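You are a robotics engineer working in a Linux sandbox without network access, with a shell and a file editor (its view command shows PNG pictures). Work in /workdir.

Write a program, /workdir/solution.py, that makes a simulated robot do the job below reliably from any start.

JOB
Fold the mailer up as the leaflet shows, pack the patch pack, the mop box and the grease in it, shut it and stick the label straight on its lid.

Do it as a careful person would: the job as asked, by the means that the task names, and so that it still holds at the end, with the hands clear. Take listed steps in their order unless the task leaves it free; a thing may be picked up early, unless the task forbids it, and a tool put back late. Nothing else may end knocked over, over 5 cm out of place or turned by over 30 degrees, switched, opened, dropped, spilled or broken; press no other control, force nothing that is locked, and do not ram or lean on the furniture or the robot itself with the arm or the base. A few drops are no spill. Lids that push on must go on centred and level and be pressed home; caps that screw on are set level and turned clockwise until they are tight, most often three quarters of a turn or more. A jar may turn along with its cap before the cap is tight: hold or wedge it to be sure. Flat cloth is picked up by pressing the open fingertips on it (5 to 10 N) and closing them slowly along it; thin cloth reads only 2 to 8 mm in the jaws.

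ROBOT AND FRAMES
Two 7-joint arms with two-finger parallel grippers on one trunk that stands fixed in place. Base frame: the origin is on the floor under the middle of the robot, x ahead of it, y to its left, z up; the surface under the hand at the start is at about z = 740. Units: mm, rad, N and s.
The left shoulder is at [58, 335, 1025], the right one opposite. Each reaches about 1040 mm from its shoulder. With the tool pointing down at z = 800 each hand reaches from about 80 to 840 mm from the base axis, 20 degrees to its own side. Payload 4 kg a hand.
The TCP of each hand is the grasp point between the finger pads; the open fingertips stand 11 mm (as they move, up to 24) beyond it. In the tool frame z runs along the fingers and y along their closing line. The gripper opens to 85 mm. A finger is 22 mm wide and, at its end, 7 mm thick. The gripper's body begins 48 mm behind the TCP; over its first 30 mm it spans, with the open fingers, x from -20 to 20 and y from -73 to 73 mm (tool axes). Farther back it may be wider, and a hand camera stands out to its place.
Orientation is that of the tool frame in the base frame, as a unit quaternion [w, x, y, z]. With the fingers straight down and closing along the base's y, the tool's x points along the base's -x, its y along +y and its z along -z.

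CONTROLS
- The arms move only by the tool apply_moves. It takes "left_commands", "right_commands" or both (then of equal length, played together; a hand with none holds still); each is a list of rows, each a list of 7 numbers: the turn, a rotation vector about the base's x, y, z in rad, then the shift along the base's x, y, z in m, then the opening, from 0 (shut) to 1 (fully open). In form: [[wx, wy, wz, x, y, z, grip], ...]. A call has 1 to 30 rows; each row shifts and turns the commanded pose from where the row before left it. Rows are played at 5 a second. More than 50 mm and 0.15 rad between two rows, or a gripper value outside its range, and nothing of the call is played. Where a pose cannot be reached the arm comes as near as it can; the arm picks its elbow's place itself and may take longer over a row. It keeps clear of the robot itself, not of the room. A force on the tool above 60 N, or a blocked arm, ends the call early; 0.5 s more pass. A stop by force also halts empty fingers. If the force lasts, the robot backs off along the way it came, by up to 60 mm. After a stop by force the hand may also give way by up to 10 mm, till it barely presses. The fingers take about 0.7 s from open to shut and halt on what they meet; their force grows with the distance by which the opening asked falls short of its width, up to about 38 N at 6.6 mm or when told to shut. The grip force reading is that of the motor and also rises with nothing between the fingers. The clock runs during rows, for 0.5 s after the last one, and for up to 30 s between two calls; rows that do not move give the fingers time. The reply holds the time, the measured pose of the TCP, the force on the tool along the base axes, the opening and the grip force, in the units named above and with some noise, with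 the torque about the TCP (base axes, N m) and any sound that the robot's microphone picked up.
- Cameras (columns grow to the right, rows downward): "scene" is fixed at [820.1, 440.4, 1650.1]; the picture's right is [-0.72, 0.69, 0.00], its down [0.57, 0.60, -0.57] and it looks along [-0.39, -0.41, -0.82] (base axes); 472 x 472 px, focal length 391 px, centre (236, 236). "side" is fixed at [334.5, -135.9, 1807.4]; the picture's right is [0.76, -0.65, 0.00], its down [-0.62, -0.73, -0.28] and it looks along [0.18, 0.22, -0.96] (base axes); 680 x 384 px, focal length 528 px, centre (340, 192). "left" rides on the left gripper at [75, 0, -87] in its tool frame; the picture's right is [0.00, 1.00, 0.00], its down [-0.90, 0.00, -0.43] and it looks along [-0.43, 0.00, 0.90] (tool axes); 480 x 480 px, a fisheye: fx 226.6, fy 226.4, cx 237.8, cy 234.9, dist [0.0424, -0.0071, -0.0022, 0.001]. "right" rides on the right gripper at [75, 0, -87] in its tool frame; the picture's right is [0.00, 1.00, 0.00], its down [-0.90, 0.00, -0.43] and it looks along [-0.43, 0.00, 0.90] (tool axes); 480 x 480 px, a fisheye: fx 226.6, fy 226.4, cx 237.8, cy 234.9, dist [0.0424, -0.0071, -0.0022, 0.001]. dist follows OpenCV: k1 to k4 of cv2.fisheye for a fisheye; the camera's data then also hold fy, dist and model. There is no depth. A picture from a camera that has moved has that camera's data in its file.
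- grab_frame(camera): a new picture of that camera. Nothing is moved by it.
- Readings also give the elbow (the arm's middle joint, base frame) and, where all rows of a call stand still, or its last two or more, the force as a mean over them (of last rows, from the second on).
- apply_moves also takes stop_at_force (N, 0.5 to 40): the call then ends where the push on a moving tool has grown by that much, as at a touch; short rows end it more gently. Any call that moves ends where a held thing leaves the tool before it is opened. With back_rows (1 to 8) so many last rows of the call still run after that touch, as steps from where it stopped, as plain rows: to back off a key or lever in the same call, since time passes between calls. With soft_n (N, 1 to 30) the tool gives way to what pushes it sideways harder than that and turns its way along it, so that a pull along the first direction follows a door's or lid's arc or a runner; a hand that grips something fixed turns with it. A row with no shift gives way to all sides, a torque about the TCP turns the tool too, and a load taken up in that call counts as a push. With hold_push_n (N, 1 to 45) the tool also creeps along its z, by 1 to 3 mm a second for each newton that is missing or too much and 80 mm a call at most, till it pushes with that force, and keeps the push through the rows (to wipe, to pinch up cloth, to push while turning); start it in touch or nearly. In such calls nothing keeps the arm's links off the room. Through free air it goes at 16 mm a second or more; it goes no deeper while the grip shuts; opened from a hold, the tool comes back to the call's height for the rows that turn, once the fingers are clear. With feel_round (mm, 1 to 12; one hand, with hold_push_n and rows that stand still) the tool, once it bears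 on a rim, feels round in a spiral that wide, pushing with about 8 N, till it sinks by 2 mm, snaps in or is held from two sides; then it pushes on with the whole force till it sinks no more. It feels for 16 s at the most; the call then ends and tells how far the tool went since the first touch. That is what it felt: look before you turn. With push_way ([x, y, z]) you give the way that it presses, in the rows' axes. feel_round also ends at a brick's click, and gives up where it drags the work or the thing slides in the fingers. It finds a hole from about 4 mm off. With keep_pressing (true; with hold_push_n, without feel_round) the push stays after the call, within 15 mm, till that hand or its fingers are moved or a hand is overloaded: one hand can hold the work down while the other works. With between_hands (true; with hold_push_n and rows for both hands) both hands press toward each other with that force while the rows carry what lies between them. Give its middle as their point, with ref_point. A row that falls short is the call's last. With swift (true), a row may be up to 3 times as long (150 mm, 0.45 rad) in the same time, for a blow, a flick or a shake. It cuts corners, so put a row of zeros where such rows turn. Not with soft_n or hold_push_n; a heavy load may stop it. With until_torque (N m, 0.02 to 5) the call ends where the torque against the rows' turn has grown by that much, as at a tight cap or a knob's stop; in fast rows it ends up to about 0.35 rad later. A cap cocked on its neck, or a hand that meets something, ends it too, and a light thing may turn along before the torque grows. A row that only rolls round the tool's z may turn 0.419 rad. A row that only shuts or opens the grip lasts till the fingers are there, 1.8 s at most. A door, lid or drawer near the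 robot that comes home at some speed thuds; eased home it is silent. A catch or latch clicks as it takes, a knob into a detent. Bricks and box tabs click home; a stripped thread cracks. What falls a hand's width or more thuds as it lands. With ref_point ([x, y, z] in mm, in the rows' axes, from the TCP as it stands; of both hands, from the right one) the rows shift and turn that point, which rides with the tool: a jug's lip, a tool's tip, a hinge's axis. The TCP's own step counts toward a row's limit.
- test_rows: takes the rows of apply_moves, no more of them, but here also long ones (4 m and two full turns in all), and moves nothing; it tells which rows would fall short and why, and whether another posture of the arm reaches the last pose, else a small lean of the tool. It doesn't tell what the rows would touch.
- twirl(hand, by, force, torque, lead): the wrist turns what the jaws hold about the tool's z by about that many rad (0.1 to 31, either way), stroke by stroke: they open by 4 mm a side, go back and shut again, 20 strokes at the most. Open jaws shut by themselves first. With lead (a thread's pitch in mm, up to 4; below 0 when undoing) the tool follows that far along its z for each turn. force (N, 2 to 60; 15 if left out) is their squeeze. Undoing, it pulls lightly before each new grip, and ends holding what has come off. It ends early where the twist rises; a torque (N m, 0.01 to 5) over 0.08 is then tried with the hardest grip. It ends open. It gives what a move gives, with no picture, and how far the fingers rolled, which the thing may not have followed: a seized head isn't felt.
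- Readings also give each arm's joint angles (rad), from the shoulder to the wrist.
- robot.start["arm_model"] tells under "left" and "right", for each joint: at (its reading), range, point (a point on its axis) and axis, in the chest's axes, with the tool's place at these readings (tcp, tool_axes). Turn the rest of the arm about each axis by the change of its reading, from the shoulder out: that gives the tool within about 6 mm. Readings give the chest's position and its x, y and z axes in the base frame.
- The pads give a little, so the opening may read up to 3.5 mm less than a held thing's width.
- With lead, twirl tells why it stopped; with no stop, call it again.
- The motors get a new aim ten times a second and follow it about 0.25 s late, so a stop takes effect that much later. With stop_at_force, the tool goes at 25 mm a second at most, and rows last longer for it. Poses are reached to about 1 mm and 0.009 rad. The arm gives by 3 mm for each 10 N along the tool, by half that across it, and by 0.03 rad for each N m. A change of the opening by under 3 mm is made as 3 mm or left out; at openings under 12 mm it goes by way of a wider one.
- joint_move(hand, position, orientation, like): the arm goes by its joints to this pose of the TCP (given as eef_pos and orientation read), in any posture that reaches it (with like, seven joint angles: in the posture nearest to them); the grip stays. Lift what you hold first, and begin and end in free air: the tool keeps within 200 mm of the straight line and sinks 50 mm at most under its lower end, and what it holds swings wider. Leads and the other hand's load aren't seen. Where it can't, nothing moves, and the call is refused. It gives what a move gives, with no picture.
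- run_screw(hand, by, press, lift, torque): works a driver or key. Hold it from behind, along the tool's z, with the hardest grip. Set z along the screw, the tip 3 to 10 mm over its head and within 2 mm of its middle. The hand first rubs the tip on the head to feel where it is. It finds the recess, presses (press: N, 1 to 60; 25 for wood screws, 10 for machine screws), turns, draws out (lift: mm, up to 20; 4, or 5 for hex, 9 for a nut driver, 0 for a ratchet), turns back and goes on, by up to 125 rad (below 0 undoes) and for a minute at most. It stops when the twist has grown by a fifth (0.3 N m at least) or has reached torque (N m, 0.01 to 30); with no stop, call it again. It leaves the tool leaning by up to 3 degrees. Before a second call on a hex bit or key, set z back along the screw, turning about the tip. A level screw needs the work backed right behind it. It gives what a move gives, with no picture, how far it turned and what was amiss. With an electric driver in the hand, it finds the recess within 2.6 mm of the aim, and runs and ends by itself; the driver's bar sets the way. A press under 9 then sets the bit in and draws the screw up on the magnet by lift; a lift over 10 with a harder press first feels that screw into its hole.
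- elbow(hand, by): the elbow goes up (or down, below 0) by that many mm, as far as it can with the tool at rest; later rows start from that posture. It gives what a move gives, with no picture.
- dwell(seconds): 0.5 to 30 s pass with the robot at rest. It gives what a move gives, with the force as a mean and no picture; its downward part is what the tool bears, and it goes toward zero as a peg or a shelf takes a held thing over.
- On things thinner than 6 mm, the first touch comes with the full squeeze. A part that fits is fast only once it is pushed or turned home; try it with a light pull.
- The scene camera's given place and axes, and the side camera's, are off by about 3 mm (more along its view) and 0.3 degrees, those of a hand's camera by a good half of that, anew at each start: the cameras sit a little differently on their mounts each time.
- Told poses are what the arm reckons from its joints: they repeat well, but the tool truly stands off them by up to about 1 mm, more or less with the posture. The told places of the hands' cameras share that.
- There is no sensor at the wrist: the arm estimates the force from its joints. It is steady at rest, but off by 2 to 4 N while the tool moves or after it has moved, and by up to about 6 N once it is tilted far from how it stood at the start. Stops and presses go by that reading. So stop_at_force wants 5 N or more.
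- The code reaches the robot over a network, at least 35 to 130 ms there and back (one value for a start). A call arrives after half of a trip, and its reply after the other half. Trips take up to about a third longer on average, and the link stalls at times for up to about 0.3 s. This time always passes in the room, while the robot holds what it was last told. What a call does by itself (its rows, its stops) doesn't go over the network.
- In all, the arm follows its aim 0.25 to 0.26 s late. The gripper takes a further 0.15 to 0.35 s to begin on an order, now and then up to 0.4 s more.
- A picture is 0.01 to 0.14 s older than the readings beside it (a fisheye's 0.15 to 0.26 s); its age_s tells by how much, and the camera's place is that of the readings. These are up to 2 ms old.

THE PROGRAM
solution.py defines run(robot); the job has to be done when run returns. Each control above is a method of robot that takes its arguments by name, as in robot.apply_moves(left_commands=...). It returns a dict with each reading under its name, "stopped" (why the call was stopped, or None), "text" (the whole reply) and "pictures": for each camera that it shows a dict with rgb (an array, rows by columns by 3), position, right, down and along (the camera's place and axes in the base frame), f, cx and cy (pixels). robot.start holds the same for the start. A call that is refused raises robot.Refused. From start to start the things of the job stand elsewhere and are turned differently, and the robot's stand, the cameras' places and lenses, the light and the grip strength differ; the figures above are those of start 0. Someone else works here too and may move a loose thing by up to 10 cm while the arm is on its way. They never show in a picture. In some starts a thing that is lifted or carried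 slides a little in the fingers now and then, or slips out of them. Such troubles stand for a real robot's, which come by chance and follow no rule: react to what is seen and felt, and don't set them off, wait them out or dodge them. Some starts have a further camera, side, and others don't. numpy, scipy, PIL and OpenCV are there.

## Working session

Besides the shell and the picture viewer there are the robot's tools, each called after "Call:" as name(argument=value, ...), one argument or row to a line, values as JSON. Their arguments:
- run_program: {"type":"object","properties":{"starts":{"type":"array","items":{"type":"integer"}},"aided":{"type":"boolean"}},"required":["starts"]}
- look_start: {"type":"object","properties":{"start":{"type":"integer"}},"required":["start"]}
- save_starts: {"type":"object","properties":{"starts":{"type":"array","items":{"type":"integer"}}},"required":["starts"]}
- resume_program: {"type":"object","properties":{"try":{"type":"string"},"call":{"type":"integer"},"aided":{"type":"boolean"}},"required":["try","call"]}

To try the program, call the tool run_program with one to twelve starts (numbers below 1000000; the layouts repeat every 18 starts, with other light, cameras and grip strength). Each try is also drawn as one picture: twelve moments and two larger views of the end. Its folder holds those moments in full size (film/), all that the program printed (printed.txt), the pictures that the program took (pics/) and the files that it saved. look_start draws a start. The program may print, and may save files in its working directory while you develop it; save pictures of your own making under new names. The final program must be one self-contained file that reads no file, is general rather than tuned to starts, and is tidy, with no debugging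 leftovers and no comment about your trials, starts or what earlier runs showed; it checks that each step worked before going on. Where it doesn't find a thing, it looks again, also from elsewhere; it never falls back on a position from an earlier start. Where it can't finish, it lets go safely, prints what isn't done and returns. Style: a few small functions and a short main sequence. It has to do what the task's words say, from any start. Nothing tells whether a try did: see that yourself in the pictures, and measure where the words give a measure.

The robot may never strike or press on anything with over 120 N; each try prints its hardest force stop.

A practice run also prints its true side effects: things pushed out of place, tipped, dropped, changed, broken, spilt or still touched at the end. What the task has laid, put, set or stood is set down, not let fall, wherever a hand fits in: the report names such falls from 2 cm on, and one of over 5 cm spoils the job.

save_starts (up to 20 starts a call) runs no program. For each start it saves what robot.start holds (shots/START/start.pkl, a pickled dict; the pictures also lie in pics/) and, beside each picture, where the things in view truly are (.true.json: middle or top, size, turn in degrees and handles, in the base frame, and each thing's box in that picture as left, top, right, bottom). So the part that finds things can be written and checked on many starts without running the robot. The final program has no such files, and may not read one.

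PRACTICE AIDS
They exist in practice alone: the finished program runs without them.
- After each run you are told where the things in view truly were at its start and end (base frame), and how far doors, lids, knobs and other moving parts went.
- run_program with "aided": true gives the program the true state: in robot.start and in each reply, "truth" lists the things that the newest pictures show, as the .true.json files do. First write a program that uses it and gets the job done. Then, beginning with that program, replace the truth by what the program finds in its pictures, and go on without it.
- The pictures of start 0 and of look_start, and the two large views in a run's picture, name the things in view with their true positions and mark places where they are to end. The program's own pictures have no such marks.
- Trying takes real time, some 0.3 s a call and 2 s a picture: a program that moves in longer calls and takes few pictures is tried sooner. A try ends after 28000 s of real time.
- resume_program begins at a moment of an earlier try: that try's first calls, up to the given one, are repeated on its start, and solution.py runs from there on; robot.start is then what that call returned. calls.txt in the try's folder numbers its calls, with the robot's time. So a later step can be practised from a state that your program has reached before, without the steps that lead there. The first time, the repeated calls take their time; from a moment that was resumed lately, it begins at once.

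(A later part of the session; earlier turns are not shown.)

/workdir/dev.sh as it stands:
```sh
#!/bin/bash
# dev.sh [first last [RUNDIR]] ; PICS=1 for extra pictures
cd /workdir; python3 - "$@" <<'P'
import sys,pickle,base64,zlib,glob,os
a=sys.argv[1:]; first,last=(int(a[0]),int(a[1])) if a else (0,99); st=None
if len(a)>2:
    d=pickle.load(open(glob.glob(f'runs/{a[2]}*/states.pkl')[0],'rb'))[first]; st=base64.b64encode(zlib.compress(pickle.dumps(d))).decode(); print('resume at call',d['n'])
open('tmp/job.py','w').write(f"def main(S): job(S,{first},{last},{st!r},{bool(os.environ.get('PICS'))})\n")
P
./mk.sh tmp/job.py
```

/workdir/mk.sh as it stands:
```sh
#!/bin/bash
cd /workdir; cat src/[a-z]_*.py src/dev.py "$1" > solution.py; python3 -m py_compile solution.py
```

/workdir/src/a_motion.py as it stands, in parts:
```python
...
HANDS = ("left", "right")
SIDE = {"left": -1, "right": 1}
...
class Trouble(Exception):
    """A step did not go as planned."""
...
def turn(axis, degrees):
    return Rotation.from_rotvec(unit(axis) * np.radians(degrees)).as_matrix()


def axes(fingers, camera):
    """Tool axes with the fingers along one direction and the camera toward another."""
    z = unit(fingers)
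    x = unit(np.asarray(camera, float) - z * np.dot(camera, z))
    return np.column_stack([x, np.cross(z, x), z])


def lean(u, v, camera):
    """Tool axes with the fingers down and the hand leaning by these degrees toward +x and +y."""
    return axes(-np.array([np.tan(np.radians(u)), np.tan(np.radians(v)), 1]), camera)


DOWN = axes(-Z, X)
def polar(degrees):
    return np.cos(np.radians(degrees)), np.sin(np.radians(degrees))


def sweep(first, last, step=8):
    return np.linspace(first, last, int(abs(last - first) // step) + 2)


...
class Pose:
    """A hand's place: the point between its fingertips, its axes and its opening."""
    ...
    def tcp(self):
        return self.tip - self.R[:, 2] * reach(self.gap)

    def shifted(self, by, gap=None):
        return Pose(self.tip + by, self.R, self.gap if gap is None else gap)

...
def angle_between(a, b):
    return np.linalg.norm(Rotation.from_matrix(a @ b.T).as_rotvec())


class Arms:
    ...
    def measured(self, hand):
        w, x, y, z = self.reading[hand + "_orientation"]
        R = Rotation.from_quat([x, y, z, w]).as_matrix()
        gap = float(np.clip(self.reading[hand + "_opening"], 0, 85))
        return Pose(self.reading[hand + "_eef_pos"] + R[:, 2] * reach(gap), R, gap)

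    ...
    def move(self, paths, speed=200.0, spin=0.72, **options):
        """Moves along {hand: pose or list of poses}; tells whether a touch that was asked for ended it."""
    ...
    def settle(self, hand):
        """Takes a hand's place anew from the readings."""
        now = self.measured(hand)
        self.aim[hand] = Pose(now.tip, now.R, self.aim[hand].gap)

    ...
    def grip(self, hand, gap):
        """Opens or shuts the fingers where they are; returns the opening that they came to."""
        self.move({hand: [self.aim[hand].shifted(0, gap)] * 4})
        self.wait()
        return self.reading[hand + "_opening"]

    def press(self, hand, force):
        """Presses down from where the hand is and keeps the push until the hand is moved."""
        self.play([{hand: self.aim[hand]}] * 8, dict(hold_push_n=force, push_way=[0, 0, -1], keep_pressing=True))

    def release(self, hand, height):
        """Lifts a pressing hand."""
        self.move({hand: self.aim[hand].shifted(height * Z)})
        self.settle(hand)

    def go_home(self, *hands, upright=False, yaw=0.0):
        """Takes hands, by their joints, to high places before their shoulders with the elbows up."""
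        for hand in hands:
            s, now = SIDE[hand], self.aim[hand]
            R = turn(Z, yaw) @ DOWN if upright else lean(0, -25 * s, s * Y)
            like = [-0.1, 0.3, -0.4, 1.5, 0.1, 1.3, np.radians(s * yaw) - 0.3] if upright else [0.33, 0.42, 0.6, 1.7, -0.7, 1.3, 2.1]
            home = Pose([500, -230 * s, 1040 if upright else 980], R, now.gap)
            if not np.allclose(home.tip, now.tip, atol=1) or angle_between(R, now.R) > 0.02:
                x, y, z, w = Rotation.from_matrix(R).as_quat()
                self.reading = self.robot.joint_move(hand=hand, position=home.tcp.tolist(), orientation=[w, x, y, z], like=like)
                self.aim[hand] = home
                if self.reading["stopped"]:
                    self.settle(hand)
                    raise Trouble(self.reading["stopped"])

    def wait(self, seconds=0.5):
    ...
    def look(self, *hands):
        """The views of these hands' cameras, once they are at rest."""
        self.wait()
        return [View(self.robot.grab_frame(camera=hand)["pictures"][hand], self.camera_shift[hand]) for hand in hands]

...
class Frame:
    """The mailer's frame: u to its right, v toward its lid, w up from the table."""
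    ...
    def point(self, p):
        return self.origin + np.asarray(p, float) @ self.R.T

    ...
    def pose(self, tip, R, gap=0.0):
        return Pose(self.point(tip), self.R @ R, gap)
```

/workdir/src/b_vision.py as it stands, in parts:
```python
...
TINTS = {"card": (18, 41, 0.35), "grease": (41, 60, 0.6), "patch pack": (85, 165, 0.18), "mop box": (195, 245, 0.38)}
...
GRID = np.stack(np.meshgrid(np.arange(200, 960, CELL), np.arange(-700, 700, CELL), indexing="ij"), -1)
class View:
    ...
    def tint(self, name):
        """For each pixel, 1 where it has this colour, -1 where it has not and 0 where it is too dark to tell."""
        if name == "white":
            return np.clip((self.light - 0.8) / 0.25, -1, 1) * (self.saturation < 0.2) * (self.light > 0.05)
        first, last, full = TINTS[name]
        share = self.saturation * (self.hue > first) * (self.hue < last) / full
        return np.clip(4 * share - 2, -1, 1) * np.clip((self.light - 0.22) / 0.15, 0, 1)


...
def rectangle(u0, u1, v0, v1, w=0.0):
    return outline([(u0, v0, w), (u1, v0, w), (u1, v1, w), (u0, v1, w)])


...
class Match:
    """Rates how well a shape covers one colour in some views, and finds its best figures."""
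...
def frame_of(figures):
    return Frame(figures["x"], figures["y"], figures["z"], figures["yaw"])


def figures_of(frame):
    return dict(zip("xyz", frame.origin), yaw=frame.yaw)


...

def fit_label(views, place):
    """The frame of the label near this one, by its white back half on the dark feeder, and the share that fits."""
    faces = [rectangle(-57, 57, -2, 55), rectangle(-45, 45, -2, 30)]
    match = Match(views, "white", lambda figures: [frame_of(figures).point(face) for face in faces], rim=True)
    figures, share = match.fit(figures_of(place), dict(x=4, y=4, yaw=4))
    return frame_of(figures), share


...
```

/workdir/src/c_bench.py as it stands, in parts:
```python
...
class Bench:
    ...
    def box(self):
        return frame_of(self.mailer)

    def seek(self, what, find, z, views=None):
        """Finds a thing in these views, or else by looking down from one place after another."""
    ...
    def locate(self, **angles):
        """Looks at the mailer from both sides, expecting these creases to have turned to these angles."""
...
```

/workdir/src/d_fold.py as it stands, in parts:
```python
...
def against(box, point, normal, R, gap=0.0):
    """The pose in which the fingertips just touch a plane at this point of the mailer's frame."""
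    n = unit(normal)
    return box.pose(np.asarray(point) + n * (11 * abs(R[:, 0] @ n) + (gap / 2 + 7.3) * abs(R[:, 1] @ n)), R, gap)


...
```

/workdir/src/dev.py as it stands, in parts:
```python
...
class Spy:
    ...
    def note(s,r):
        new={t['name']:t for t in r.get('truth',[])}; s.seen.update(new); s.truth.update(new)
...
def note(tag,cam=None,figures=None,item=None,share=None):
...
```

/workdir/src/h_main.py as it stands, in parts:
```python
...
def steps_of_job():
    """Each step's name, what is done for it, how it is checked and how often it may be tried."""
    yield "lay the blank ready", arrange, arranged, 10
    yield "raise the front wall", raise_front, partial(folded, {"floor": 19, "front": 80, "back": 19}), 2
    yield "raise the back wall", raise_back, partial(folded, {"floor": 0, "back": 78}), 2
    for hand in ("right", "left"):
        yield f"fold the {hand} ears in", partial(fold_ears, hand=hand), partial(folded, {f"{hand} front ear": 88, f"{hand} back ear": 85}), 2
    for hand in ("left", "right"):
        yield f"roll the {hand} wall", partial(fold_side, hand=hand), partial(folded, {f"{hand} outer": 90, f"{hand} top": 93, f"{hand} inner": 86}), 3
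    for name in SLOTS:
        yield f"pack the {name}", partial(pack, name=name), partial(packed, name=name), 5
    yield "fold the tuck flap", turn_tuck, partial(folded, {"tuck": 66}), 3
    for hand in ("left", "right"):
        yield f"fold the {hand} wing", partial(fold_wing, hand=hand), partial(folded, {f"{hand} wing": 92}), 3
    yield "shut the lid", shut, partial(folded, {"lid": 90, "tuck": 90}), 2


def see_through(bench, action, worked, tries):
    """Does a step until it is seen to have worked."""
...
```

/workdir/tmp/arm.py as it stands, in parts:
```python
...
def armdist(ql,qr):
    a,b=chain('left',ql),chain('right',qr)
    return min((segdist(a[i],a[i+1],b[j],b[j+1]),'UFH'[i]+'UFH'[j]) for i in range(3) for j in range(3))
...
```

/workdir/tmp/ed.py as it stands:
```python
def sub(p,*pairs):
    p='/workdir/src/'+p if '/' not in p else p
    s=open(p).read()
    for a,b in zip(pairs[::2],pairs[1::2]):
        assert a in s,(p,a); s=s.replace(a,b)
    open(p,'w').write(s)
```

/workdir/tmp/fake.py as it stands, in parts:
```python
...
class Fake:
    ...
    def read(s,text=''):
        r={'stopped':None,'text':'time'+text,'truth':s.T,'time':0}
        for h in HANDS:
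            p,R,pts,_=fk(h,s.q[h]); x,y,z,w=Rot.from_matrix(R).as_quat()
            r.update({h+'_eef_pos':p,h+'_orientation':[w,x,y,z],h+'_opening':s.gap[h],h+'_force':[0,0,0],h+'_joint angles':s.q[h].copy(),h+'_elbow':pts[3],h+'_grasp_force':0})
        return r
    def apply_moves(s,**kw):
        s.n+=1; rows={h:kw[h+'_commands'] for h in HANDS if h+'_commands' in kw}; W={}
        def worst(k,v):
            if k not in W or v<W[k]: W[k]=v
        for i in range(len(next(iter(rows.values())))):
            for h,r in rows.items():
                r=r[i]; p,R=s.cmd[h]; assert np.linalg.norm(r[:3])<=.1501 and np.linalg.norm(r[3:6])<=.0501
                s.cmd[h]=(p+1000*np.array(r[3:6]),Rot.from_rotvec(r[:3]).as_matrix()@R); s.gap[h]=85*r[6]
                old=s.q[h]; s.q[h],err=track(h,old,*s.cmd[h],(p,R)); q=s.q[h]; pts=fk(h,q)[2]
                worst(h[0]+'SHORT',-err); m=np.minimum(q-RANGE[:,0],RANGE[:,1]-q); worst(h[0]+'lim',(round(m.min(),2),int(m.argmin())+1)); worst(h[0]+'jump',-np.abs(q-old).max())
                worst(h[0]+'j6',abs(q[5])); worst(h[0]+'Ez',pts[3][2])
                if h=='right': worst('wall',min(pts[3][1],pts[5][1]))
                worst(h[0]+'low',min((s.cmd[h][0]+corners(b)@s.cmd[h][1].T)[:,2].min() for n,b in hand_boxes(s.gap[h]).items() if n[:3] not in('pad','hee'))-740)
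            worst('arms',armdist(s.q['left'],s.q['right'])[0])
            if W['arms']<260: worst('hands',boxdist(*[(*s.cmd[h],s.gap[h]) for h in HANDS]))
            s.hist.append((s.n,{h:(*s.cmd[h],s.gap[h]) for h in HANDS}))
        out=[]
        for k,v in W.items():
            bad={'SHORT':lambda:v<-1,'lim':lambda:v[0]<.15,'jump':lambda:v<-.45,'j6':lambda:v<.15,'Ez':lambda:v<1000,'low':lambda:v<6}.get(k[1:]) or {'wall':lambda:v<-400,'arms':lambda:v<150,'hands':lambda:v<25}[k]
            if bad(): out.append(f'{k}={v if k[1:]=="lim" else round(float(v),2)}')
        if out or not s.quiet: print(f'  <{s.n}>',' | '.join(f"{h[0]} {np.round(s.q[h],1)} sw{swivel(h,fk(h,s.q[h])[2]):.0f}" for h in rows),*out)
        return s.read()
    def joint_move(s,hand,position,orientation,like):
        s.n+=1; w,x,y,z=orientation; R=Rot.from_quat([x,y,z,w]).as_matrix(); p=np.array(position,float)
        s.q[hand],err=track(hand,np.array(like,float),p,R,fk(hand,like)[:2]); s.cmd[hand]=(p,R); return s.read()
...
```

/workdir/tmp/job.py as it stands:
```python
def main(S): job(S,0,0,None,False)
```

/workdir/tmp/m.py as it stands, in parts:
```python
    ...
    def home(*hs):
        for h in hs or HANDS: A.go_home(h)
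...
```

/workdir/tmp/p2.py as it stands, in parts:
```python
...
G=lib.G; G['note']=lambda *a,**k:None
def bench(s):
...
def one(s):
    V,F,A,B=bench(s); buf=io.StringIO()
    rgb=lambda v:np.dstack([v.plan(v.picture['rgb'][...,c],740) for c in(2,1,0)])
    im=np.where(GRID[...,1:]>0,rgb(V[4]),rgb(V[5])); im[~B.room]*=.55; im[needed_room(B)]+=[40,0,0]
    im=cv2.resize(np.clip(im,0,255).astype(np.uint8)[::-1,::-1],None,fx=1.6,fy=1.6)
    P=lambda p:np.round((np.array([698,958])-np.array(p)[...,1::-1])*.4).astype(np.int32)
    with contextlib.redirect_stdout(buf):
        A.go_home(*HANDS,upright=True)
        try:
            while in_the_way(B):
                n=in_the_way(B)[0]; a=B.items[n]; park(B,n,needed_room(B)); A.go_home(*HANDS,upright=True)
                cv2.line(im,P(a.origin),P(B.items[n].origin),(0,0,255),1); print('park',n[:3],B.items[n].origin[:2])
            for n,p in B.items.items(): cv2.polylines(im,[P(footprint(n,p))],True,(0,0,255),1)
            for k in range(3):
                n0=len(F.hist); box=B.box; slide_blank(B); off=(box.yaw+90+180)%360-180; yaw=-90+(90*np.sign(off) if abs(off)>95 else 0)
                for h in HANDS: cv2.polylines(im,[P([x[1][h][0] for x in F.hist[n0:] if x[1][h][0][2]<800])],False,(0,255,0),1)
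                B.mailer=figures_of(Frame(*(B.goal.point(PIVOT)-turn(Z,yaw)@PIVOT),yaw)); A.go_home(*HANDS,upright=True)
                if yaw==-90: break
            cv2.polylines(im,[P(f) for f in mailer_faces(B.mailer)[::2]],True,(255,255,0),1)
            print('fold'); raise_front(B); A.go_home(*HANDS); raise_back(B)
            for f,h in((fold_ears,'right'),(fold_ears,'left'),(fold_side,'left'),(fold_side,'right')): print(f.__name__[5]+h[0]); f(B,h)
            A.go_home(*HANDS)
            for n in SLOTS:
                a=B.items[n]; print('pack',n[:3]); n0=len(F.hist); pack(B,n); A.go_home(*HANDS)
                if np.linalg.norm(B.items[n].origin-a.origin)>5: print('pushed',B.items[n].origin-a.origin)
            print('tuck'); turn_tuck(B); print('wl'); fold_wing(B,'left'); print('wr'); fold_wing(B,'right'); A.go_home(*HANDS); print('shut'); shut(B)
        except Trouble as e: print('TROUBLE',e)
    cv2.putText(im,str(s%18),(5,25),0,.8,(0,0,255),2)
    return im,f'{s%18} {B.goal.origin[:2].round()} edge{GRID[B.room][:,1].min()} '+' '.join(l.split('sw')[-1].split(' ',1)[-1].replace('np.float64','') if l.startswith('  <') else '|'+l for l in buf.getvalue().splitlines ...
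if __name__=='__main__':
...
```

```bash
cd /workdir/runs; ls | tr '\n' ' '; grep -l "over lid" */printed.txt; for f in $(grep -l "peel 0" */printed.txt) $(grep -l "over lid" */printed.txt); do echo $f; cat $f | cut -c1-230; done; cat ../tmp/mm.py
```

```text
002_start0 003_start0 004_start2 005_start2 006_start2 007_start2 008_start2 009_start2 010_start5 011_start5 012_start11 013_start2 014_start2 015_start2 016_start5 017_start9 018_start2 019_start2 020_start9 021_start9 022_start9 023_start7 024_start7 025_start7 026_start7 027_start7 028_start7 029_start7 030_start7 031_start7 032_start7 033_start7 034_start7 035_start7 036_start19 036_start21 036_start22 036_start27 036_start31 036_start32 037_start18 037_start20 037_start23 037_start24 037_start25 037_start26 037_start28 037_start29 037_start30 037_start33 037_start34 037_start35 034_start7/printed.txt
035_start7/printed.txt
033_start7/printed.txt
[216] above [557.0, -344.0, 816.0] [90.0, 60.0, 0.0] -99.0 0 [815.0, 816.0] tip (490.2,230.1,980.0) f (-1.1,1.7,-0.8) 44.0 0.1
[218] before [557.0, -344.0, 816.0] [90.0, 60.0, 0.0] -99.0 0 [815.0, 816.0] tip (536.5,-277.1,815.6) f (-2.8,0.9,-0.3) 23.9 0.1
[221] round [557.0, -344.0, 816.0] [90.0, 60.0, 0.0] -99.0 0 [815.0, 816.0] tip (539.7,-316.7,815.0) f (-1.1,0.6,-1.8) 23.9 0.1
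[225] pinched [557.0, -345.0, 821.0] [90.0, 60.0, 0.0] -99.0 0 [815.0, 826.0] tip (540.8,-316.9,818.5) f (-1.6,2.6,1.9) 0.3 14.9
[228] peel 0 [553.0, -345.0, 823.0] [90.0, 60.0, 0.0] -99.0 8 [815.0, 831.0] tip (537.1,-316.0,823.1) f (-0.2,0.1,-1.7) 0.3 14.6
[231] peel 1 [549.0, -343.0, 828.0] [90.0, 60.0, 0.0] -99.0 16 [815.0, 842.0] tip (532.6,-315.5,833.8) f (-1.0,0.3,-2.7) 0.3 14.4
[234] peel 2 [539.0, -339.0, 833.0] [90.0, 60.0, 0.0] -99.0 24 [815.0, 852.0] tip (522.5,-314.8,843.8) f (-1.0,0.3,-1.7) 0.3 14.9
[237] peel 3 [515.0, -335.0, 832.0] [90.0, 60.0, 0.0] -99.0 26 [811.0, 852.0] tip (498.3,-309.9,843.9) f (-1.8,1.3,-1.5) 0.3 14.8
[240] peel 4 [486.0, -330.0, 851.0] [90.0, 60.0, 0.0] -99.0 27 [831.0, 872.0] tip (469.1,-305.3,863.6) f (-0.7,0.4,-2.9) 0.3 14.9
034_start7/printed.txt
Traceback (most recent call last):
  File "solution.py", line 561, in run
    try: main(S)
         ~~~~^^^
  File "solution.py", line 575, in main
    lay_label(A,L)
    ~~~~~~~~~^^^^^
  File "solution.py", line 517, in lay_label
    note('over lid', 'right')  #D
    ~~~~^^^^^^^^^^^^^^^^^^^^^
  File "solution.py", line 569, in note
    t=S.truth['label']; p=A.measured('left'); m=S.truth['mailer']
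                                                ~~~~~~~^^^^^^^^^^
KeyError: 'mailer'
035_start7/printed.txt
[245] over lid (41.0,0.7,95.0) [90.0, 60.0, 0.0] -90.0 41 [804.0, 865.0] tip (21.1,-19.9,110.6) f (-2.1,-0.2,-2.5) 0.3 box [544.0, 64.0, 797.0] [-0.02, -1.0, 0.0] lid 91.1
[247] touched (36.0,0.6,82.0) [90.0, 60.0, 0.0] -90.0 31 [798.0, 847.0] tip (12.9,-19.8,92.9) f (-1.3,-0.4,-0.6) 0.3 box [544.0, 64.0, 797.0] [-0.02, -1.0, 0.0] lid 91.1
[250] lowered (31.0,0.5,71.0) [90.0, 60.0, 0.0] -91.0 12 [798.0, 825.0] tip (5.0,-20.5,72.0) f (-1.9,-0.4,0.2) 0.3 box [544.0, 65.0, 797.0] [-0.02, -1.0, 0.0] lid 91.0
[255] pressed (31.0,-0.5,72.0) [90.0, 60.0, 0.0] -91.0 16 [797.0, 826.0] tip (5.3,-20.7,72.3) f (-2.2,-0.7,0.2) 0.3 box [544.0, 65.0, 797.0] [-0.02, -1.0, 0.0] lid 91.2
[259] opened (30.0,0.5,70.0) [90.0, 60.0, 0.0] -91.0 16 [797.0, 822.0] tip (5.5,-20.7,72.2) f (-1.4,-0.4,0.1) 8.1 box [544.0, 65.0, 797.0] [-0.02, -1.0, 0.0] lid 91.2
[262] back 0 (29.0,0.5,67.0) [90.0, 60.0, 0.0] -91.0 13 [797.0, 817.0] tip (-6.7,-20.2,73.7) f (-2.5,-1.2,-2.2) 8.1 box [544.0, 65.0, 797.0] [-0.02, -1.0, 0.0] lid 91.2
[265] back 1 (28.0,0.5,59.0) [90.0, 60.0, 0.0] -92.0 2 [797.0, 800.0] tip (-18.9,-20.5,76.1) f (-2.2,-0.6,-1.1) 8.1 box [544.0, 65.0, 797.0] [-0.02, -1.0, 0.0] lid 91.2
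[268] back 2 (28.0,0.5,59.0) [90.0, 60.0, 0.0] -92.0 2 [797.0, 800.0] tip (-31.2,-20.0,78.4) f (-2.5,0.0,-0.6) 8.1 box [544.0, 65.0, 797.0] [-0.02, -1.0, 0.0] lid 91.2
[272] free (28.0,0.5,59.0) [90.0, 60.0, 0.0] -92.0 2 [797.0, 800.0] tip (-90.7,-20.2,97.8) f (-1.6,-0.5,-1.4) 8.1 box [544.0, 65.0, 797.0] [-0.02, -1.0, 0.0] lid 91.2
[284] done (28.0,0.5,59.0) [90.0, 60.0, 0.0] -92.0 2 [797.0, 800.0] tip (-90.8,-20.2,97.7) f (-1.4,-0.2,-0.9) 8.1 box [544.0, 65.0, 797.0] [-0.02, -1.0, 0.0] lid 91.2
import sys,cv2,numpy as np,glob
run=sys.argv[1]; ims=[]
for n in sys.argv[2:]:
    for f in sorted(glob.glob(f'/workdir/runs/{run}*/pics/{n}*.png')) or sorted(glob.glob(f'/workdir/runs/{run}*/{n}*.png')):
        im=cv2.imread(f); im=cv2.resize(im,(480*im.shape[1]//im.shape[0],480))[:,:480] if im.shape[:2]!=(480,480) else im
        im=np.ascontiguousarray(im); cv2.putText(im,f.split('/')[-1][:-4],(5,15),0,.5,(0,255,255),1); ims.append(im)
c=min(3,len(ims)) if len(ims)!=4 else 2
while len(ims)%c: ims.append(ims[0]*0)
cv2.imwrite('/workdir/tmp/a.png',np.vstack([np.hstack(ims[i:i+c]) for i in range(0,len(ims),c)]))
```

```bash
cd /workdir; ls runs/035_start7/pics runs/033_start7/pics | tr '\n' ' '; python3 - <<'E'
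import glob,subprocess
a=sorted(glob.glob('runs/035_start7/pics/*.png')); print([x.split('/')[-1] for x in a])
E
python3 tmp/mm.py 035 001_r 002_r 003_r 003_l 017 018
```

```text
runs/033_start7/pics: 258_right.json 258_right.png 259_right.json 259_right.png 261_right.json 261_right.png 263_left.json 263_left.png 265_left.json 265_left.png 266_right.json 266_right.png 269_left.json 269_left.png 270_right.json 270_right.png 272_left.json 272_left.png 273_right.json 273_right.png 275_left.json 275_left.png 276_right.json 276_right.png 278_left.json 278_left.png 279_right.json 279_right.png 282_left.json 282_left.png 283_right.json 283_right.png 285_left.json 285_left.png 286_right.json 286_right.png  runs/035_start7/pics: 288_right.json 288_right.png 293_right.json 293_right.png 295_right.json 295_right.png 297_right.json 297_right.png 298_left.json 298_left.png 302_right.json 302_right.png 303_left.json 303_left.png 306_right.json 306_right.png 307_left.json 307_left.png 309_right.json 309_right.png 310_left.json 310_left.png 312_right.json 312_right.png 313_left.json 313_left.png 316_right.json 316_right.png 317_left.json 317_left.png 320_right.json 320_right.png 321_left.json 321_left.png 332_right.json 332_right.png 333_left.json 333_left.png ['288_right.png', '293_right.png', '295_right.png', '297_right.png', '298_left.png', '302_right.png', '303_left.png', '306_right.png', '307_left.png', '309_right.png', '310_left.png', '312_right.png', '313_left.png', '316_right.png', '317_left.png', '320_right.png', '321_left.png', '332_right.png', '333_left.png']Traceback (most recent call last):
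  File "/workdir/tmp/mm.py", line 8, in <module>
    while len(ims)%c: ims.append(ims[0]*0)
          ~~~~~~~~^~
ZeroDivisionError: integer modulo by zero
```

```bash
cd /workdir; cp runs/033_start7/pics/261_right.* runs/033_start7/pics/286_right.* runs/035_start7/pics/; python3 tmp/mm.py 035 261 286 293 298 303 332
```

```text
(no output)
```

View /workdir/tmp/a.png

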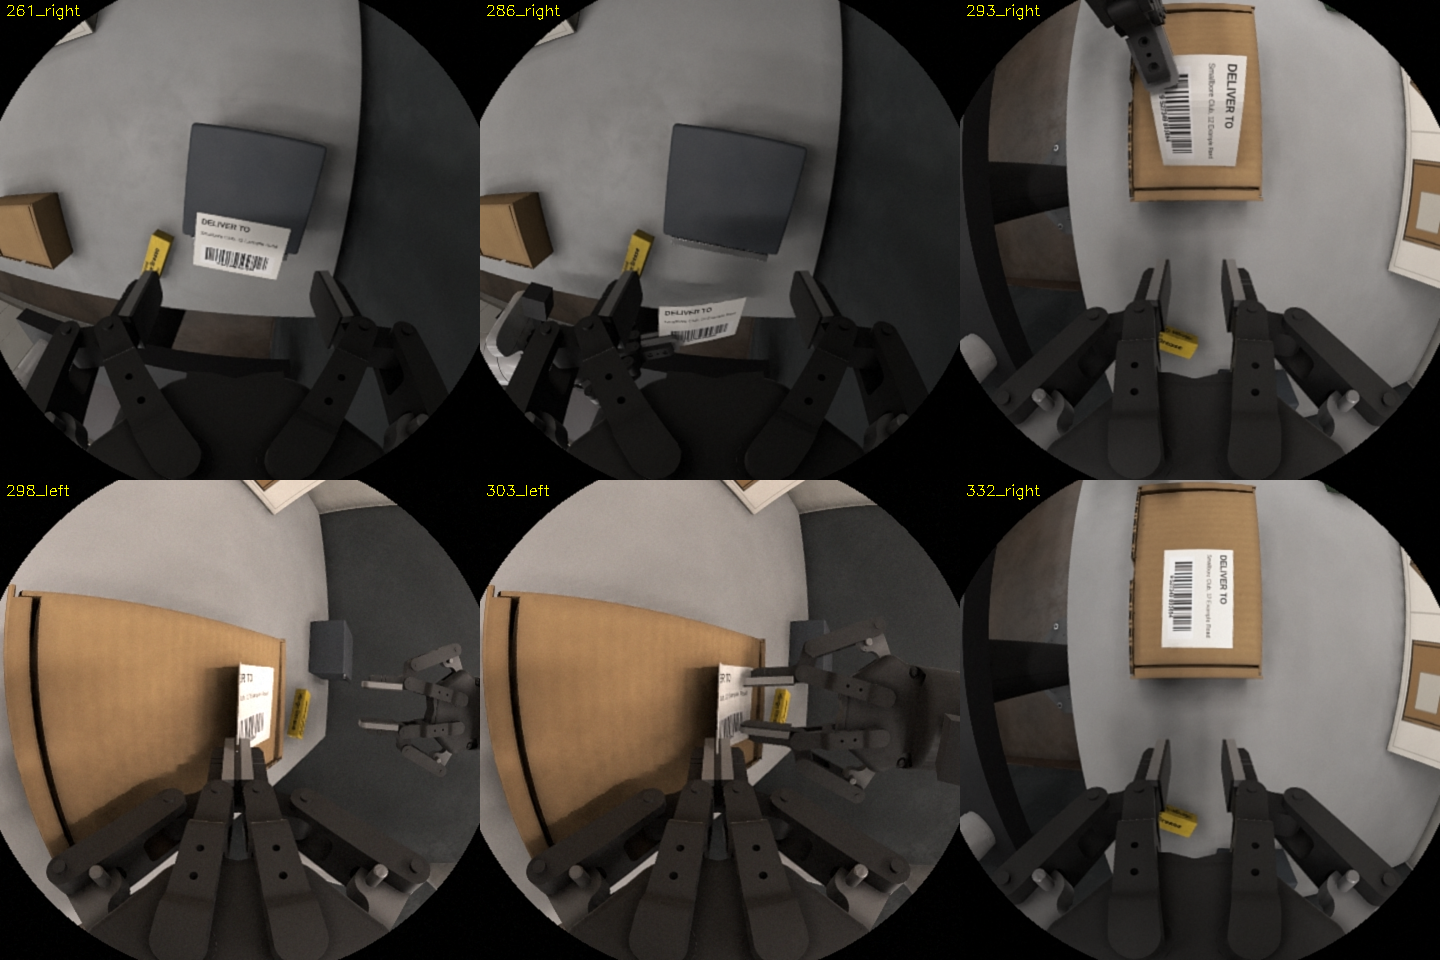

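```bash
cd /workdir/tmp; cat > ../src/g_label.py <<'E'


# ---------------------------------------------------------------- the label

PINCH = dict(u=-24, v=-20, turn=15, sag=5)
LABEL_SPOT = np.array([27, 0, 58.6])


def label_grip(place, pinch, pitch, by=(0, 0, 0), gap=0.0):
    """The pose of the left hand at a corner of a label that lies in this frame."""
    return place.pose(np.add([pinch["u"], pinch["v"], 0], by), turn(Y, pitch) @ turn(Z, pinch["turn"]) @ axes(X, Y), gap)


def held_label(pose, pinch):
    """The outline of the label in a hand at this pose."""
    R = pose.R @ (turn(Z, pinch["turn"]) @ axes(X, Y)).T @ turn(Y, pinch["sag"])
    return [pose.tip + (rectangle(-45, 45, -30, 30) - [pinch["u"], pinch["v"], 0]) @ R.T]


def reach_label(bench):
    """Brings the open left hand beside the label while the right hand watches it from above."""
    arms = bench.arms
    for _ in range(4):
        arms.go_home(*HANDS, upright=True)
        place = bench.label = bench.seek("label", find_label, bench.z, arms.look(*HANDS))
        arms.move({"right": Pose(place.point([10, 35, 110]), DOWN, 85)})
        staging = label_grip(Frame(500, 0, 960, -90), PINCH, 20, gap=24)
        arms.swing("left", staging, like=[0.0, 0.8, 0.0, 1.7, 1.8, -1.3, -2.4])
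        way = [label_grip(place, PINCH, 20, by, 24) for by in ((-130, -30, 110), (-60, -14, 25))]
        arms.move({"left": way})
        bench.label, share = fit_label(arms.look("right"), place)
        note('beside label', item=('label', bench.label), share=share)  #D
        if share > 0.6 and np.linalg.norm(bench.label.origin - place.origin) < 10:
            return
        arms.move({"left": [way[0], staging]})
    raise Trouble("the label does not stay where it is")


def peel_label(bench):
    """Pinches the label's free edge and draws it off the feeder."""
    reach_label(bench)
    arms, place = bench.arms, bench.label
    arms.move({"left": [label_grip(place, PINCH, 20, by, 24) for by in ((-39, -10, 2), (0, 0, 2))]}, speed=50)
    arms.grip("left", 0)
    note('pinched', 'right', item=('label', place))  #D
    arms.move({"left": [label_grip(place, PINCH, 20, by) for by in ((0, -3, 8), (0, -8, 18), (0, -18, 28), (0, -43, 28), (-20, -65, 48))]}, speed=25)
    note('peeled', 'right', item=('label', place))  #D
    arms.move({"left": [label_grip(place, PINCH, 20, (-130, -65, 70))]}, speed=100)


def peeled(bench):
    return fit_label(bench.arms.look("right"), bench.label)[1] < 0.4


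def watch_lid(arms, place):
    """The right camera's view of the place on the lid."""
    arms.move({"right": place.pose([110, 0, 70], lean(12, 0, -X), 36)})
    return arms.look("right")


def dab(arms, place, u, gap):
    """Presses the label onto the lid with the tips of the right hand."""
    arms.move({"right": [against(place, [u, 0, height], Z, lean(12, 0, -X), gap) for height in (14, 4)]}, speed=100)
    arms.press("right", 10)


def lay_label(bench):
    """Sets the label's free end on the lid, lowers the rest after it and holds it there while the left hand slips out."""
    arms, place = bench.arms, Frame(*bench.box.point(LABEL_SPOT), bench.box.yaw)

    def lower(pinch, slope, height=0):
        cos, sin = polar(slope)
        return label_grip(place, pinch, 36, (45 - pinch["u"]) * np.array([1 - cos, 0, sin]) + height * Z)

    arms.move({"left": [lower(PINCH, 42, 50), lower(PINCH, 42, 18)]}, speed=120)
    arms.move({"right": place.pose([200, 0, 130], lean(12, 0, Y), 36)})
    match = Match(watch_lid(arms, place), "paper", partial(held_label, arms.measured("left")))
    pinch, share = match.fit(PINCH, dict(u=4, v=4, turn=6, sag=4))
    note(f'in hand {pinch}', item=('label', place), share=share)  #D
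    if share < 0.8:
        raise Trouble("the label is not in the hand")
    arms.move({"left": lower(pinch, 42, 18)}, speed=40)
    arms.move({"left": [lower(pinch, slope) for slope in sweep(42, 11)]}, speed=25)
    note('lowered', 'right', item=('label', place))  #D
    arms.move({"right": place.pose([50, 0, 25], lean(12, 0, -X), 30)})
    dab(arms, place, 30, 30)
    arms.grip("left", 8)
    arms.move({"left": arms.aim["left"].shifted(place.R @ [-36, 0, 6])}, speed=25)
    arms.move({"left": [arms.aim["left"].shifted(place.R @ by) for by in ([-60, 0, 20], [-100, 0, 130])]})
    arms.release("right", 14)
    note('free', 'right', item=('label', place))  #D
    for u, gap in [(u, 0) for u in (11, -11, -32)] + [(u, 38) for u in (-32, -11, 11, 32)] + [(32, 0)]:
        dab(arms, place, u, gap)
        arms.release("right", 14)


def labelled(bench):
    """Whether the label is seen to lie straight on the shut lid."""
    bench.locate()
    place = Frame(*bench.box.point(LABEL_SPOT), bench.box.yaw)
    bench.arms.move({"right": place.pose([200, 0, 130], lean(12, 0, Y), 36)})
    match = Match(watch_lid(bench.arms, place), "paper", lambda figures: [frame_of(figures).point(rectangle(-45, 45, -30, 30))])
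    figures, share = match.fit(figures_of(place), dict(x=4, y=4, yaw=4))
    note('labelled', item=('label', frame_of(figures)), share=share)  #D
    bench.arms.go_home("right")
    return share > 0.8 and abs(figures["yaw"] - place.yaw) < 5 and abs(bench.mailer["lid"] - 90) < 8
E
python3 - <<'E'
from ed import sub
sub('a_motion.py','''    def go_home(self, *hands, upright=False, yaw=0.0):
        """Takes hands, by their joints, to high places before their shoulders with the elbows up."""
        for hand in hands:
            s, now = SIDE[hand], self.aim[hand]
''','''    def swing(self, hand, pose, like):
        """Takes a hand to a pose by its joints, in the posture nearest to these joint angles."""
        now = self.aim[hand]
        if np.allclose(pose.tip, now.tip, atol=1) and angle_between(pose.R, now.R) < 0.02:
            return
        self.aim[hand] = pose = pose.shifted(0, now.gap)
        x, y, z, w = Rotation.from_matrix(pose.R).as_quat()
        self.reading = self.robot.joint_move(hand=hand, position=pose.tcp.tolist(), orientation=[w, x, y, z], like=like)
        if self.reading["stopped"]:
            self.settle(hand)
            raise Trouble(self.reading["stopped"])

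    def go_home(self, *hands, upright=False, yaw=0.0):
        """Takes hands to high places before their shoulders with the elbows up."""
        for hand in hands:
            s = SIDE[hand]
''','''            home = Pose([500, -230 * s, 1040 if upright else 980], R, now.gap)
            if not np.allclose(home.tip, now.tip, atol=1) or angle_between(R, now.R) > 0.02:
                x, y, z, w = Rotation.from_matrix(R).as_quat()
                self.reading = self.robot.joint_move(hand=hand, position=home.tcp.tolist(), orientation=[w, x, y, z], like=like)
                self.aim[hand] = home
                if self.reading["stopped"]:
                    self.settle(hand)
                    raise Trouble(self.reading["stopped"])
''','''            self.swing(hand, Pose([500, -230 * s, 1040 if upright else 980], R), like)
''')
sub('b_vision.py','''        first, last, full = TINTS[name]
''','''        if name == "paper":
            return -self.tint("card")
        first, last, full = TINTS[name]
''')
sub('h_main.py','''partial(folded, {"lid": 90, "tuck": 90}), 2
''','''partial(folded, {"lid": 90, "tuck": 90}), 2
    yield "peel the label off", peel_label, peeled, 3
    yield "stick the label on", lay_label, labelled, 1
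''')
E
cat > p3.py <<'E'
from p2 import *
def one(s):
    V,F,A,B=bench(s); buf=io.StringIO(); F.quiet='-v' not in sys.argv
    B.mailer=dict(x=545,y=B.middle,z=740,yaw=-90,lid=90); B.seek=lambda *a:B.label; G['fit_label']=lambda v,p:(p,1); B.locate=lambda:A.go_home(*HANDS)
    class M:
        def __init__(s,*a):pass
        def fit(s,g,st): return g,1
    G['Match']=M
    with contextlib.redirect_stdout(buf):
        peel_label(B); print('lay'); lay_label(B); print('chk'); labelled(B)
    if not F.quiet: return buf.getvalue()
    return f'{s%18} edge{GRID[B.room][:,1].min()} '+' '.join(l.split('>')[0]+l.split('sw')[-1].split(' ',1)[-1].replace('np.float64','') if l.startswith('  <') else '|'+l for l in buf.getvalue().splitlines())
print('\n'.join(Pool(2).map(one,[int(a)+18 for a in sys.argv[1:] if a!='-v'] or range(18,36))))
E
python3 p3.py; python3 p3.py 9 -v | head -22
```

```text
0 edge-524.0 |lay   <17hands=22.44   <18hands=22.44   <19hands=21.88   <21hands=24.04 |chk
1 edge-524.0   <3wall=-407.59 |lay   <12wall=-401.63   <17hands=22.44   <18hands=22.44   <19hands=21.88   <21hands=24.04 |chk
2 edge-468.0 |lay   <17hands=22.44   <18hands=22.44   <19hands=21.88   <21hands=24.04 |chk
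3 edge-476.0 |lay   <17hands=22.44   <18hands=22.44   <19hands=21.88   <21hands=24.04 |chk
4 edge-464.0 |lay   <17hands=22.44   <18hands=22.44   <19hands=21.88   <21hands=24.04 |chk
5 edge-568.0   <3wall=-420.49 |lay   <12wall=-403.59   <17hands=22.44   <18hands=22.44   <19hands=21.88   <21hands=24.04 |chk
6 edge-472.0 |lay   <17hands=22.44   <18hands=22.44   <19hands=21.88   <21hands=24.04 |chk
7 edge-472.0 |lay   <17hands=22.44   <18hands=22.44   <19hands=21.88   <21hands=24.04 |chk
8 edge-568.0 |lay   <17hands=22.44   <18hands=22.44   <19hands=21.88   <21hands=24.04 |chk
9 edge-568.0   <3wall=-457.78   <5llim=((0.09), 4) arms=114.73   <6arms=137.17   <7arms=143.07   <9arms=70.78   <10arms=75.7 |lay   <11arms=124.43   <12wall=-434.48   <17hands=22.44   <18hands=22.44   <19hands=21.88   <21hands=24.04 |chk
10 edge-572.0 |lay   <17hands=22.44   <18hands=22.44   <19hands=21.88   <21hands=24.04 |chk
11 edge-472.0 |lay   <17hands=22.44   <18hands=22.44   <19hands=21.88   <21hands=24.04 |chk
12 edge-528.0 |lay   <17hands=22.44   <18hands=22.44   <19hands=21.88   <21hands=24.04 |chk
13 edge-580.0   <3wall=-415.08 |lay   <12wall=-407.41   <17hands=22.44   <18hands=22.44   <19hands=21.88   <21hands=24.04 |chk
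14 edge-624.0 |lay   <17hands=22.44   <18hands=22.44   <19hands=21.88   <21hands=24.04 |chk
15 edge-476.0 |lay   <17hands=22.44   <18hands=22.44   <19hands=21.88   <21hands=24.04 |chk
16 edge-568.0 |lay   <17hands=22.44   <18hands=22.44   <19hands=21.88   <21hands=24.04 |chk
17 edge-520.0 |lay   <17hands=22.44   <18hands=22.44   <19hands=21.88   <21hands=24.04 |chk
  <3> r [-0.5  0.4 -0.3  1.8  0.1  1.   0.2] sw7 wall=-457.78
  <5> l [ 1.4  1.1 -0.2  1.4 -1.1 -1.  -0.8] sw10 llim=(np.float64(0.09), 4) arms=114.73
  <6> l [ 1.4  1.2 -0.2  1.2 -1.1 -0.9 -0.7] sw10 arms=137.17
  <7> l [ 1.4  1.2 -0.2  1.2 -1.1 -0.9 -0.7] sw10 arms=143.07
  <9> l [ 1.4  1.2 -0.2  1.1 -1.2 -0.9 -0.6] sw12 arms=70.78
  <10> l [ 1.5  1.  -0.2  1.5 -1.2 -1.1 -0.8] sw12 arms=75.7
lay
  <11> l [-0.1  0.8 -0.4  2.   1.3 -0.5 -1.7] sw18 arms=124.43
  <12> r [-0.2  0.5 -0.4  1.5 -0.   1.1 -0.2] sw13 wall=-434.48
  <13> r [-0.2  0.7 -0.8  1.5  0.4  1.   1. ] sw30
  <14> l [-0.1  0.8 -0.4  2.   1.3 -0.5 -1.7] sw18
  <15> l [-0.1  0.9 -0.4  2.1  1.2 -0.6 -1.5] sw17
  <16> r [-0.   0.8 -0.7  1.5  0.4  0.9  0.9] sw30
  <17> r [ 0.   0.9 -0.7  1.5  0.4  0.8  0.8] sw30 hands=22.44
  <18> r [ 0.   0.9 -0.7  1.5  0.4  0.8  0.8] sw30 hands=22.44
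  <19> l [-0.1  0.9 -0.4  2.1  1.2 -0.6 -1.5] sw17 hands=21.88
  <21> l [-0.2  0.9 -0.4  2.1  1.3 -0.6 -1.6] sw17 hands=24.04
  <22> l [-0.4  0.5 -0.3  2.   1.9 -0.9 -2.2] sw9
  <23> r [ 0.   0.8 -0.7  1.5  0.4  0.9  0.8] sw30
  <24> r [ 0.1  0.9 -0.7  1.5  0.4  0.8  0.8] sw30
  <25> r [ 0.1  0.9 -0.7  1.5  0.4  0.8  0.8] sw30
  <26> r [ 0.1  0.9 -0.7  1.5  0.4  0.9  0.8] sw30
```

```bash
cd /workdir/tmp; python3 - <<'E'
from ed import sub
s=open('/workdir/src/g_label.py').read()
a=s.index('PINCH = '); b=s.index('def peeled(')
s=s[:a]+'''LABEL_SPOT = np.array([27, 0, 58.6])


def planned_pinch(place):
    """Where on a label the fingertips go, how far the hand is turned on it and how far the label will sag."""
    return dict(u=-24, v=-21, turn=np.clip(-65 - place.yaw, 0, 15), sag=5)


def label_grip(place, pinch, pitch, by=(0, 0, 0), gap=0.0):
    """The pose of the left hand at a corner of a label that lies in this frame."""
    return place.pose(np.add([pinch["u"], pinch["v"], 0], by), turn(Y, pitch) @ turn(Z, pinch["turn"]) @ axes(X, Y), gap)


def held_label(pose, pinch):
    """The outline of the label in a hand at this pose."""
    R = pose.R @ (turn(Z, pinch["turn"]) @ axes(X, Y)).T @ turn(Y, pinch["sag"])
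    return [pose.tip + (rectangle(-45, 45, -30, 30) - [pinch["u"], pinch["v"], 0]) @ R.T]


def off_label(place, gap):
    """The left hand's pose on its way to and from the feeder."""
    return label_grip(Frame(*place.point([-110, -60, 70]), -90), planned_pinch(place), 20, gap=gap)


def reach_label(bench):
    """Brings the open left hand beside the label while the right hand watches it from above."""
    arms = bench.arms
    for _ in range(4):
        arms.go_home(*HANDS, upright=True)
        place = bench.label = bench.seek("label", find_label, bench.z, arms.look(*HANDS))
        arms.move({"right": Pose(place.point([10, 35, 110]), DOWN, 85)})
        staging = off_label(Frame(540, -120, 900, -90), 24)
        arms.swing("left", staging, like=[0.0, 0.8, 0.0, 1.7, 1.8, -1.3, -2.4])
        arms.move({"left": [off_label(place, 24), label_grip(place, planned_pinch(place), 20, (-50, -10, 15), 24)]})
        bench.label, share = fit_label(arms.look("right"), place)
        note('beside label', item=('label', bench.label), share=share)  #D
        if share > 0.6 and np.linalg.norm(bench.label.origin - place.origin) < 10:
            return
        arms.move({"left": [off_label(place, 24), staging]})
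    raise Trouble("the label does not stay where it is")


def peel_label(bench):
    """Pinches the label's free edge and draws it off the feeder."""
    reach_label(bench)
    arms, place, pinch = bench.arms, bench.label, planned_pinch(bench.label)
    arms.move({"left": [label_grip(place, pinch, 20, (-back * np.array([*polar(pinch["turn"]), 0]) + 2 * Z), 24) for back in (38, 0)]}, speed=50)
    arms.grip("left", 0)
    note('pinched', 'right', item=('label', place))  #D
    arms.move({"left": [label_grip(place, pinch, 20, by) for by in ((0, -3, 8), (0, -8, 18), (0, -18, 28), (0, -34, 34))]}, speed=25)
    note('peeled', 'right', item=('label', place))  #D
    arms.move({"left": off_label(place, 0)}, speed=80)


'''+s[b:]
s=s.replace('''    arms.move({"left": [lower(PINCH, 42, 50), lower(PINCH, 42, 18)]}, speed=120)''','''    pinch = planned_pinch(bench.label)
    arms.move({"left": [lower(pinch, 42, 50), lower(pinch, 42, 18)]}, speed=120)''').replace('match.fit(PINCH,','match.fit(pinch,')
open('/workdir/src/g_label.py','w').write(s)
sub('/workdir/tmp/fake.py',"worst('arms',armdist(s.q['left'],s.q['right'])[0])","worst('arms',armdist(s.q['left'],s.q['right'])[0]); s.seg=armdist(s.q['left'],s.q['right'])[1]",
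"out.append(f'{k}=","out.append(f'{k}{s.seg if k==\"arms\" else \"\"}=", "'hands':lambda:v<25","'hands':lambda:v<18")
E
python3 p3.py
```

```text
0 edge-524.0 |lay   <17hands=16.07   <18hands=16.07   <19hands=15.24 |chk
1 edge-524.0   <3wall=-407.59 |lay   <12wall=-401.63 |chk
2 edge-468.0 |lay |chk
3 edge-476.0 |lay |chk
4 edge-464.0 |lay |chk
5 edge-568.0   <3wall=-420.49 |lay   <12wall=-403.59 |chk
6 edge-472.0 |lay |chk
7 edge-472.0 |lay |chk
8 edge-568.0 |lay   <17hands=16.62   <18hands=16.62   <19hands=16.03 |chk
9 edge-568.0   <3wall=-457.78 |lay   <12wall=-434.48   <17hands=16.07   <18hands=16.07   <19hands=15.24 |chk
10 edge-572.0 |lay |chk
11 edge-472.0 |lay   <17hands=16.1   <18hands=16.1   <19hands=15.37 |chk
12 edge-528.0 |lay |chk
13 edge-580.0   <3wall=-415.08 |lay   <12wall=-407.41 |chk
14 edge-624.0 |lay |chk
15 edge-476.0 |lay |chk
16 edge-568.0 |lay   <17hands=16.13   <18hands=16.13   <19hands=15.44 |chk
17 edge-520.0 |lay |chk
```

```bash
cd /workdir; ./dev.sh
```

```text
(no output)
```

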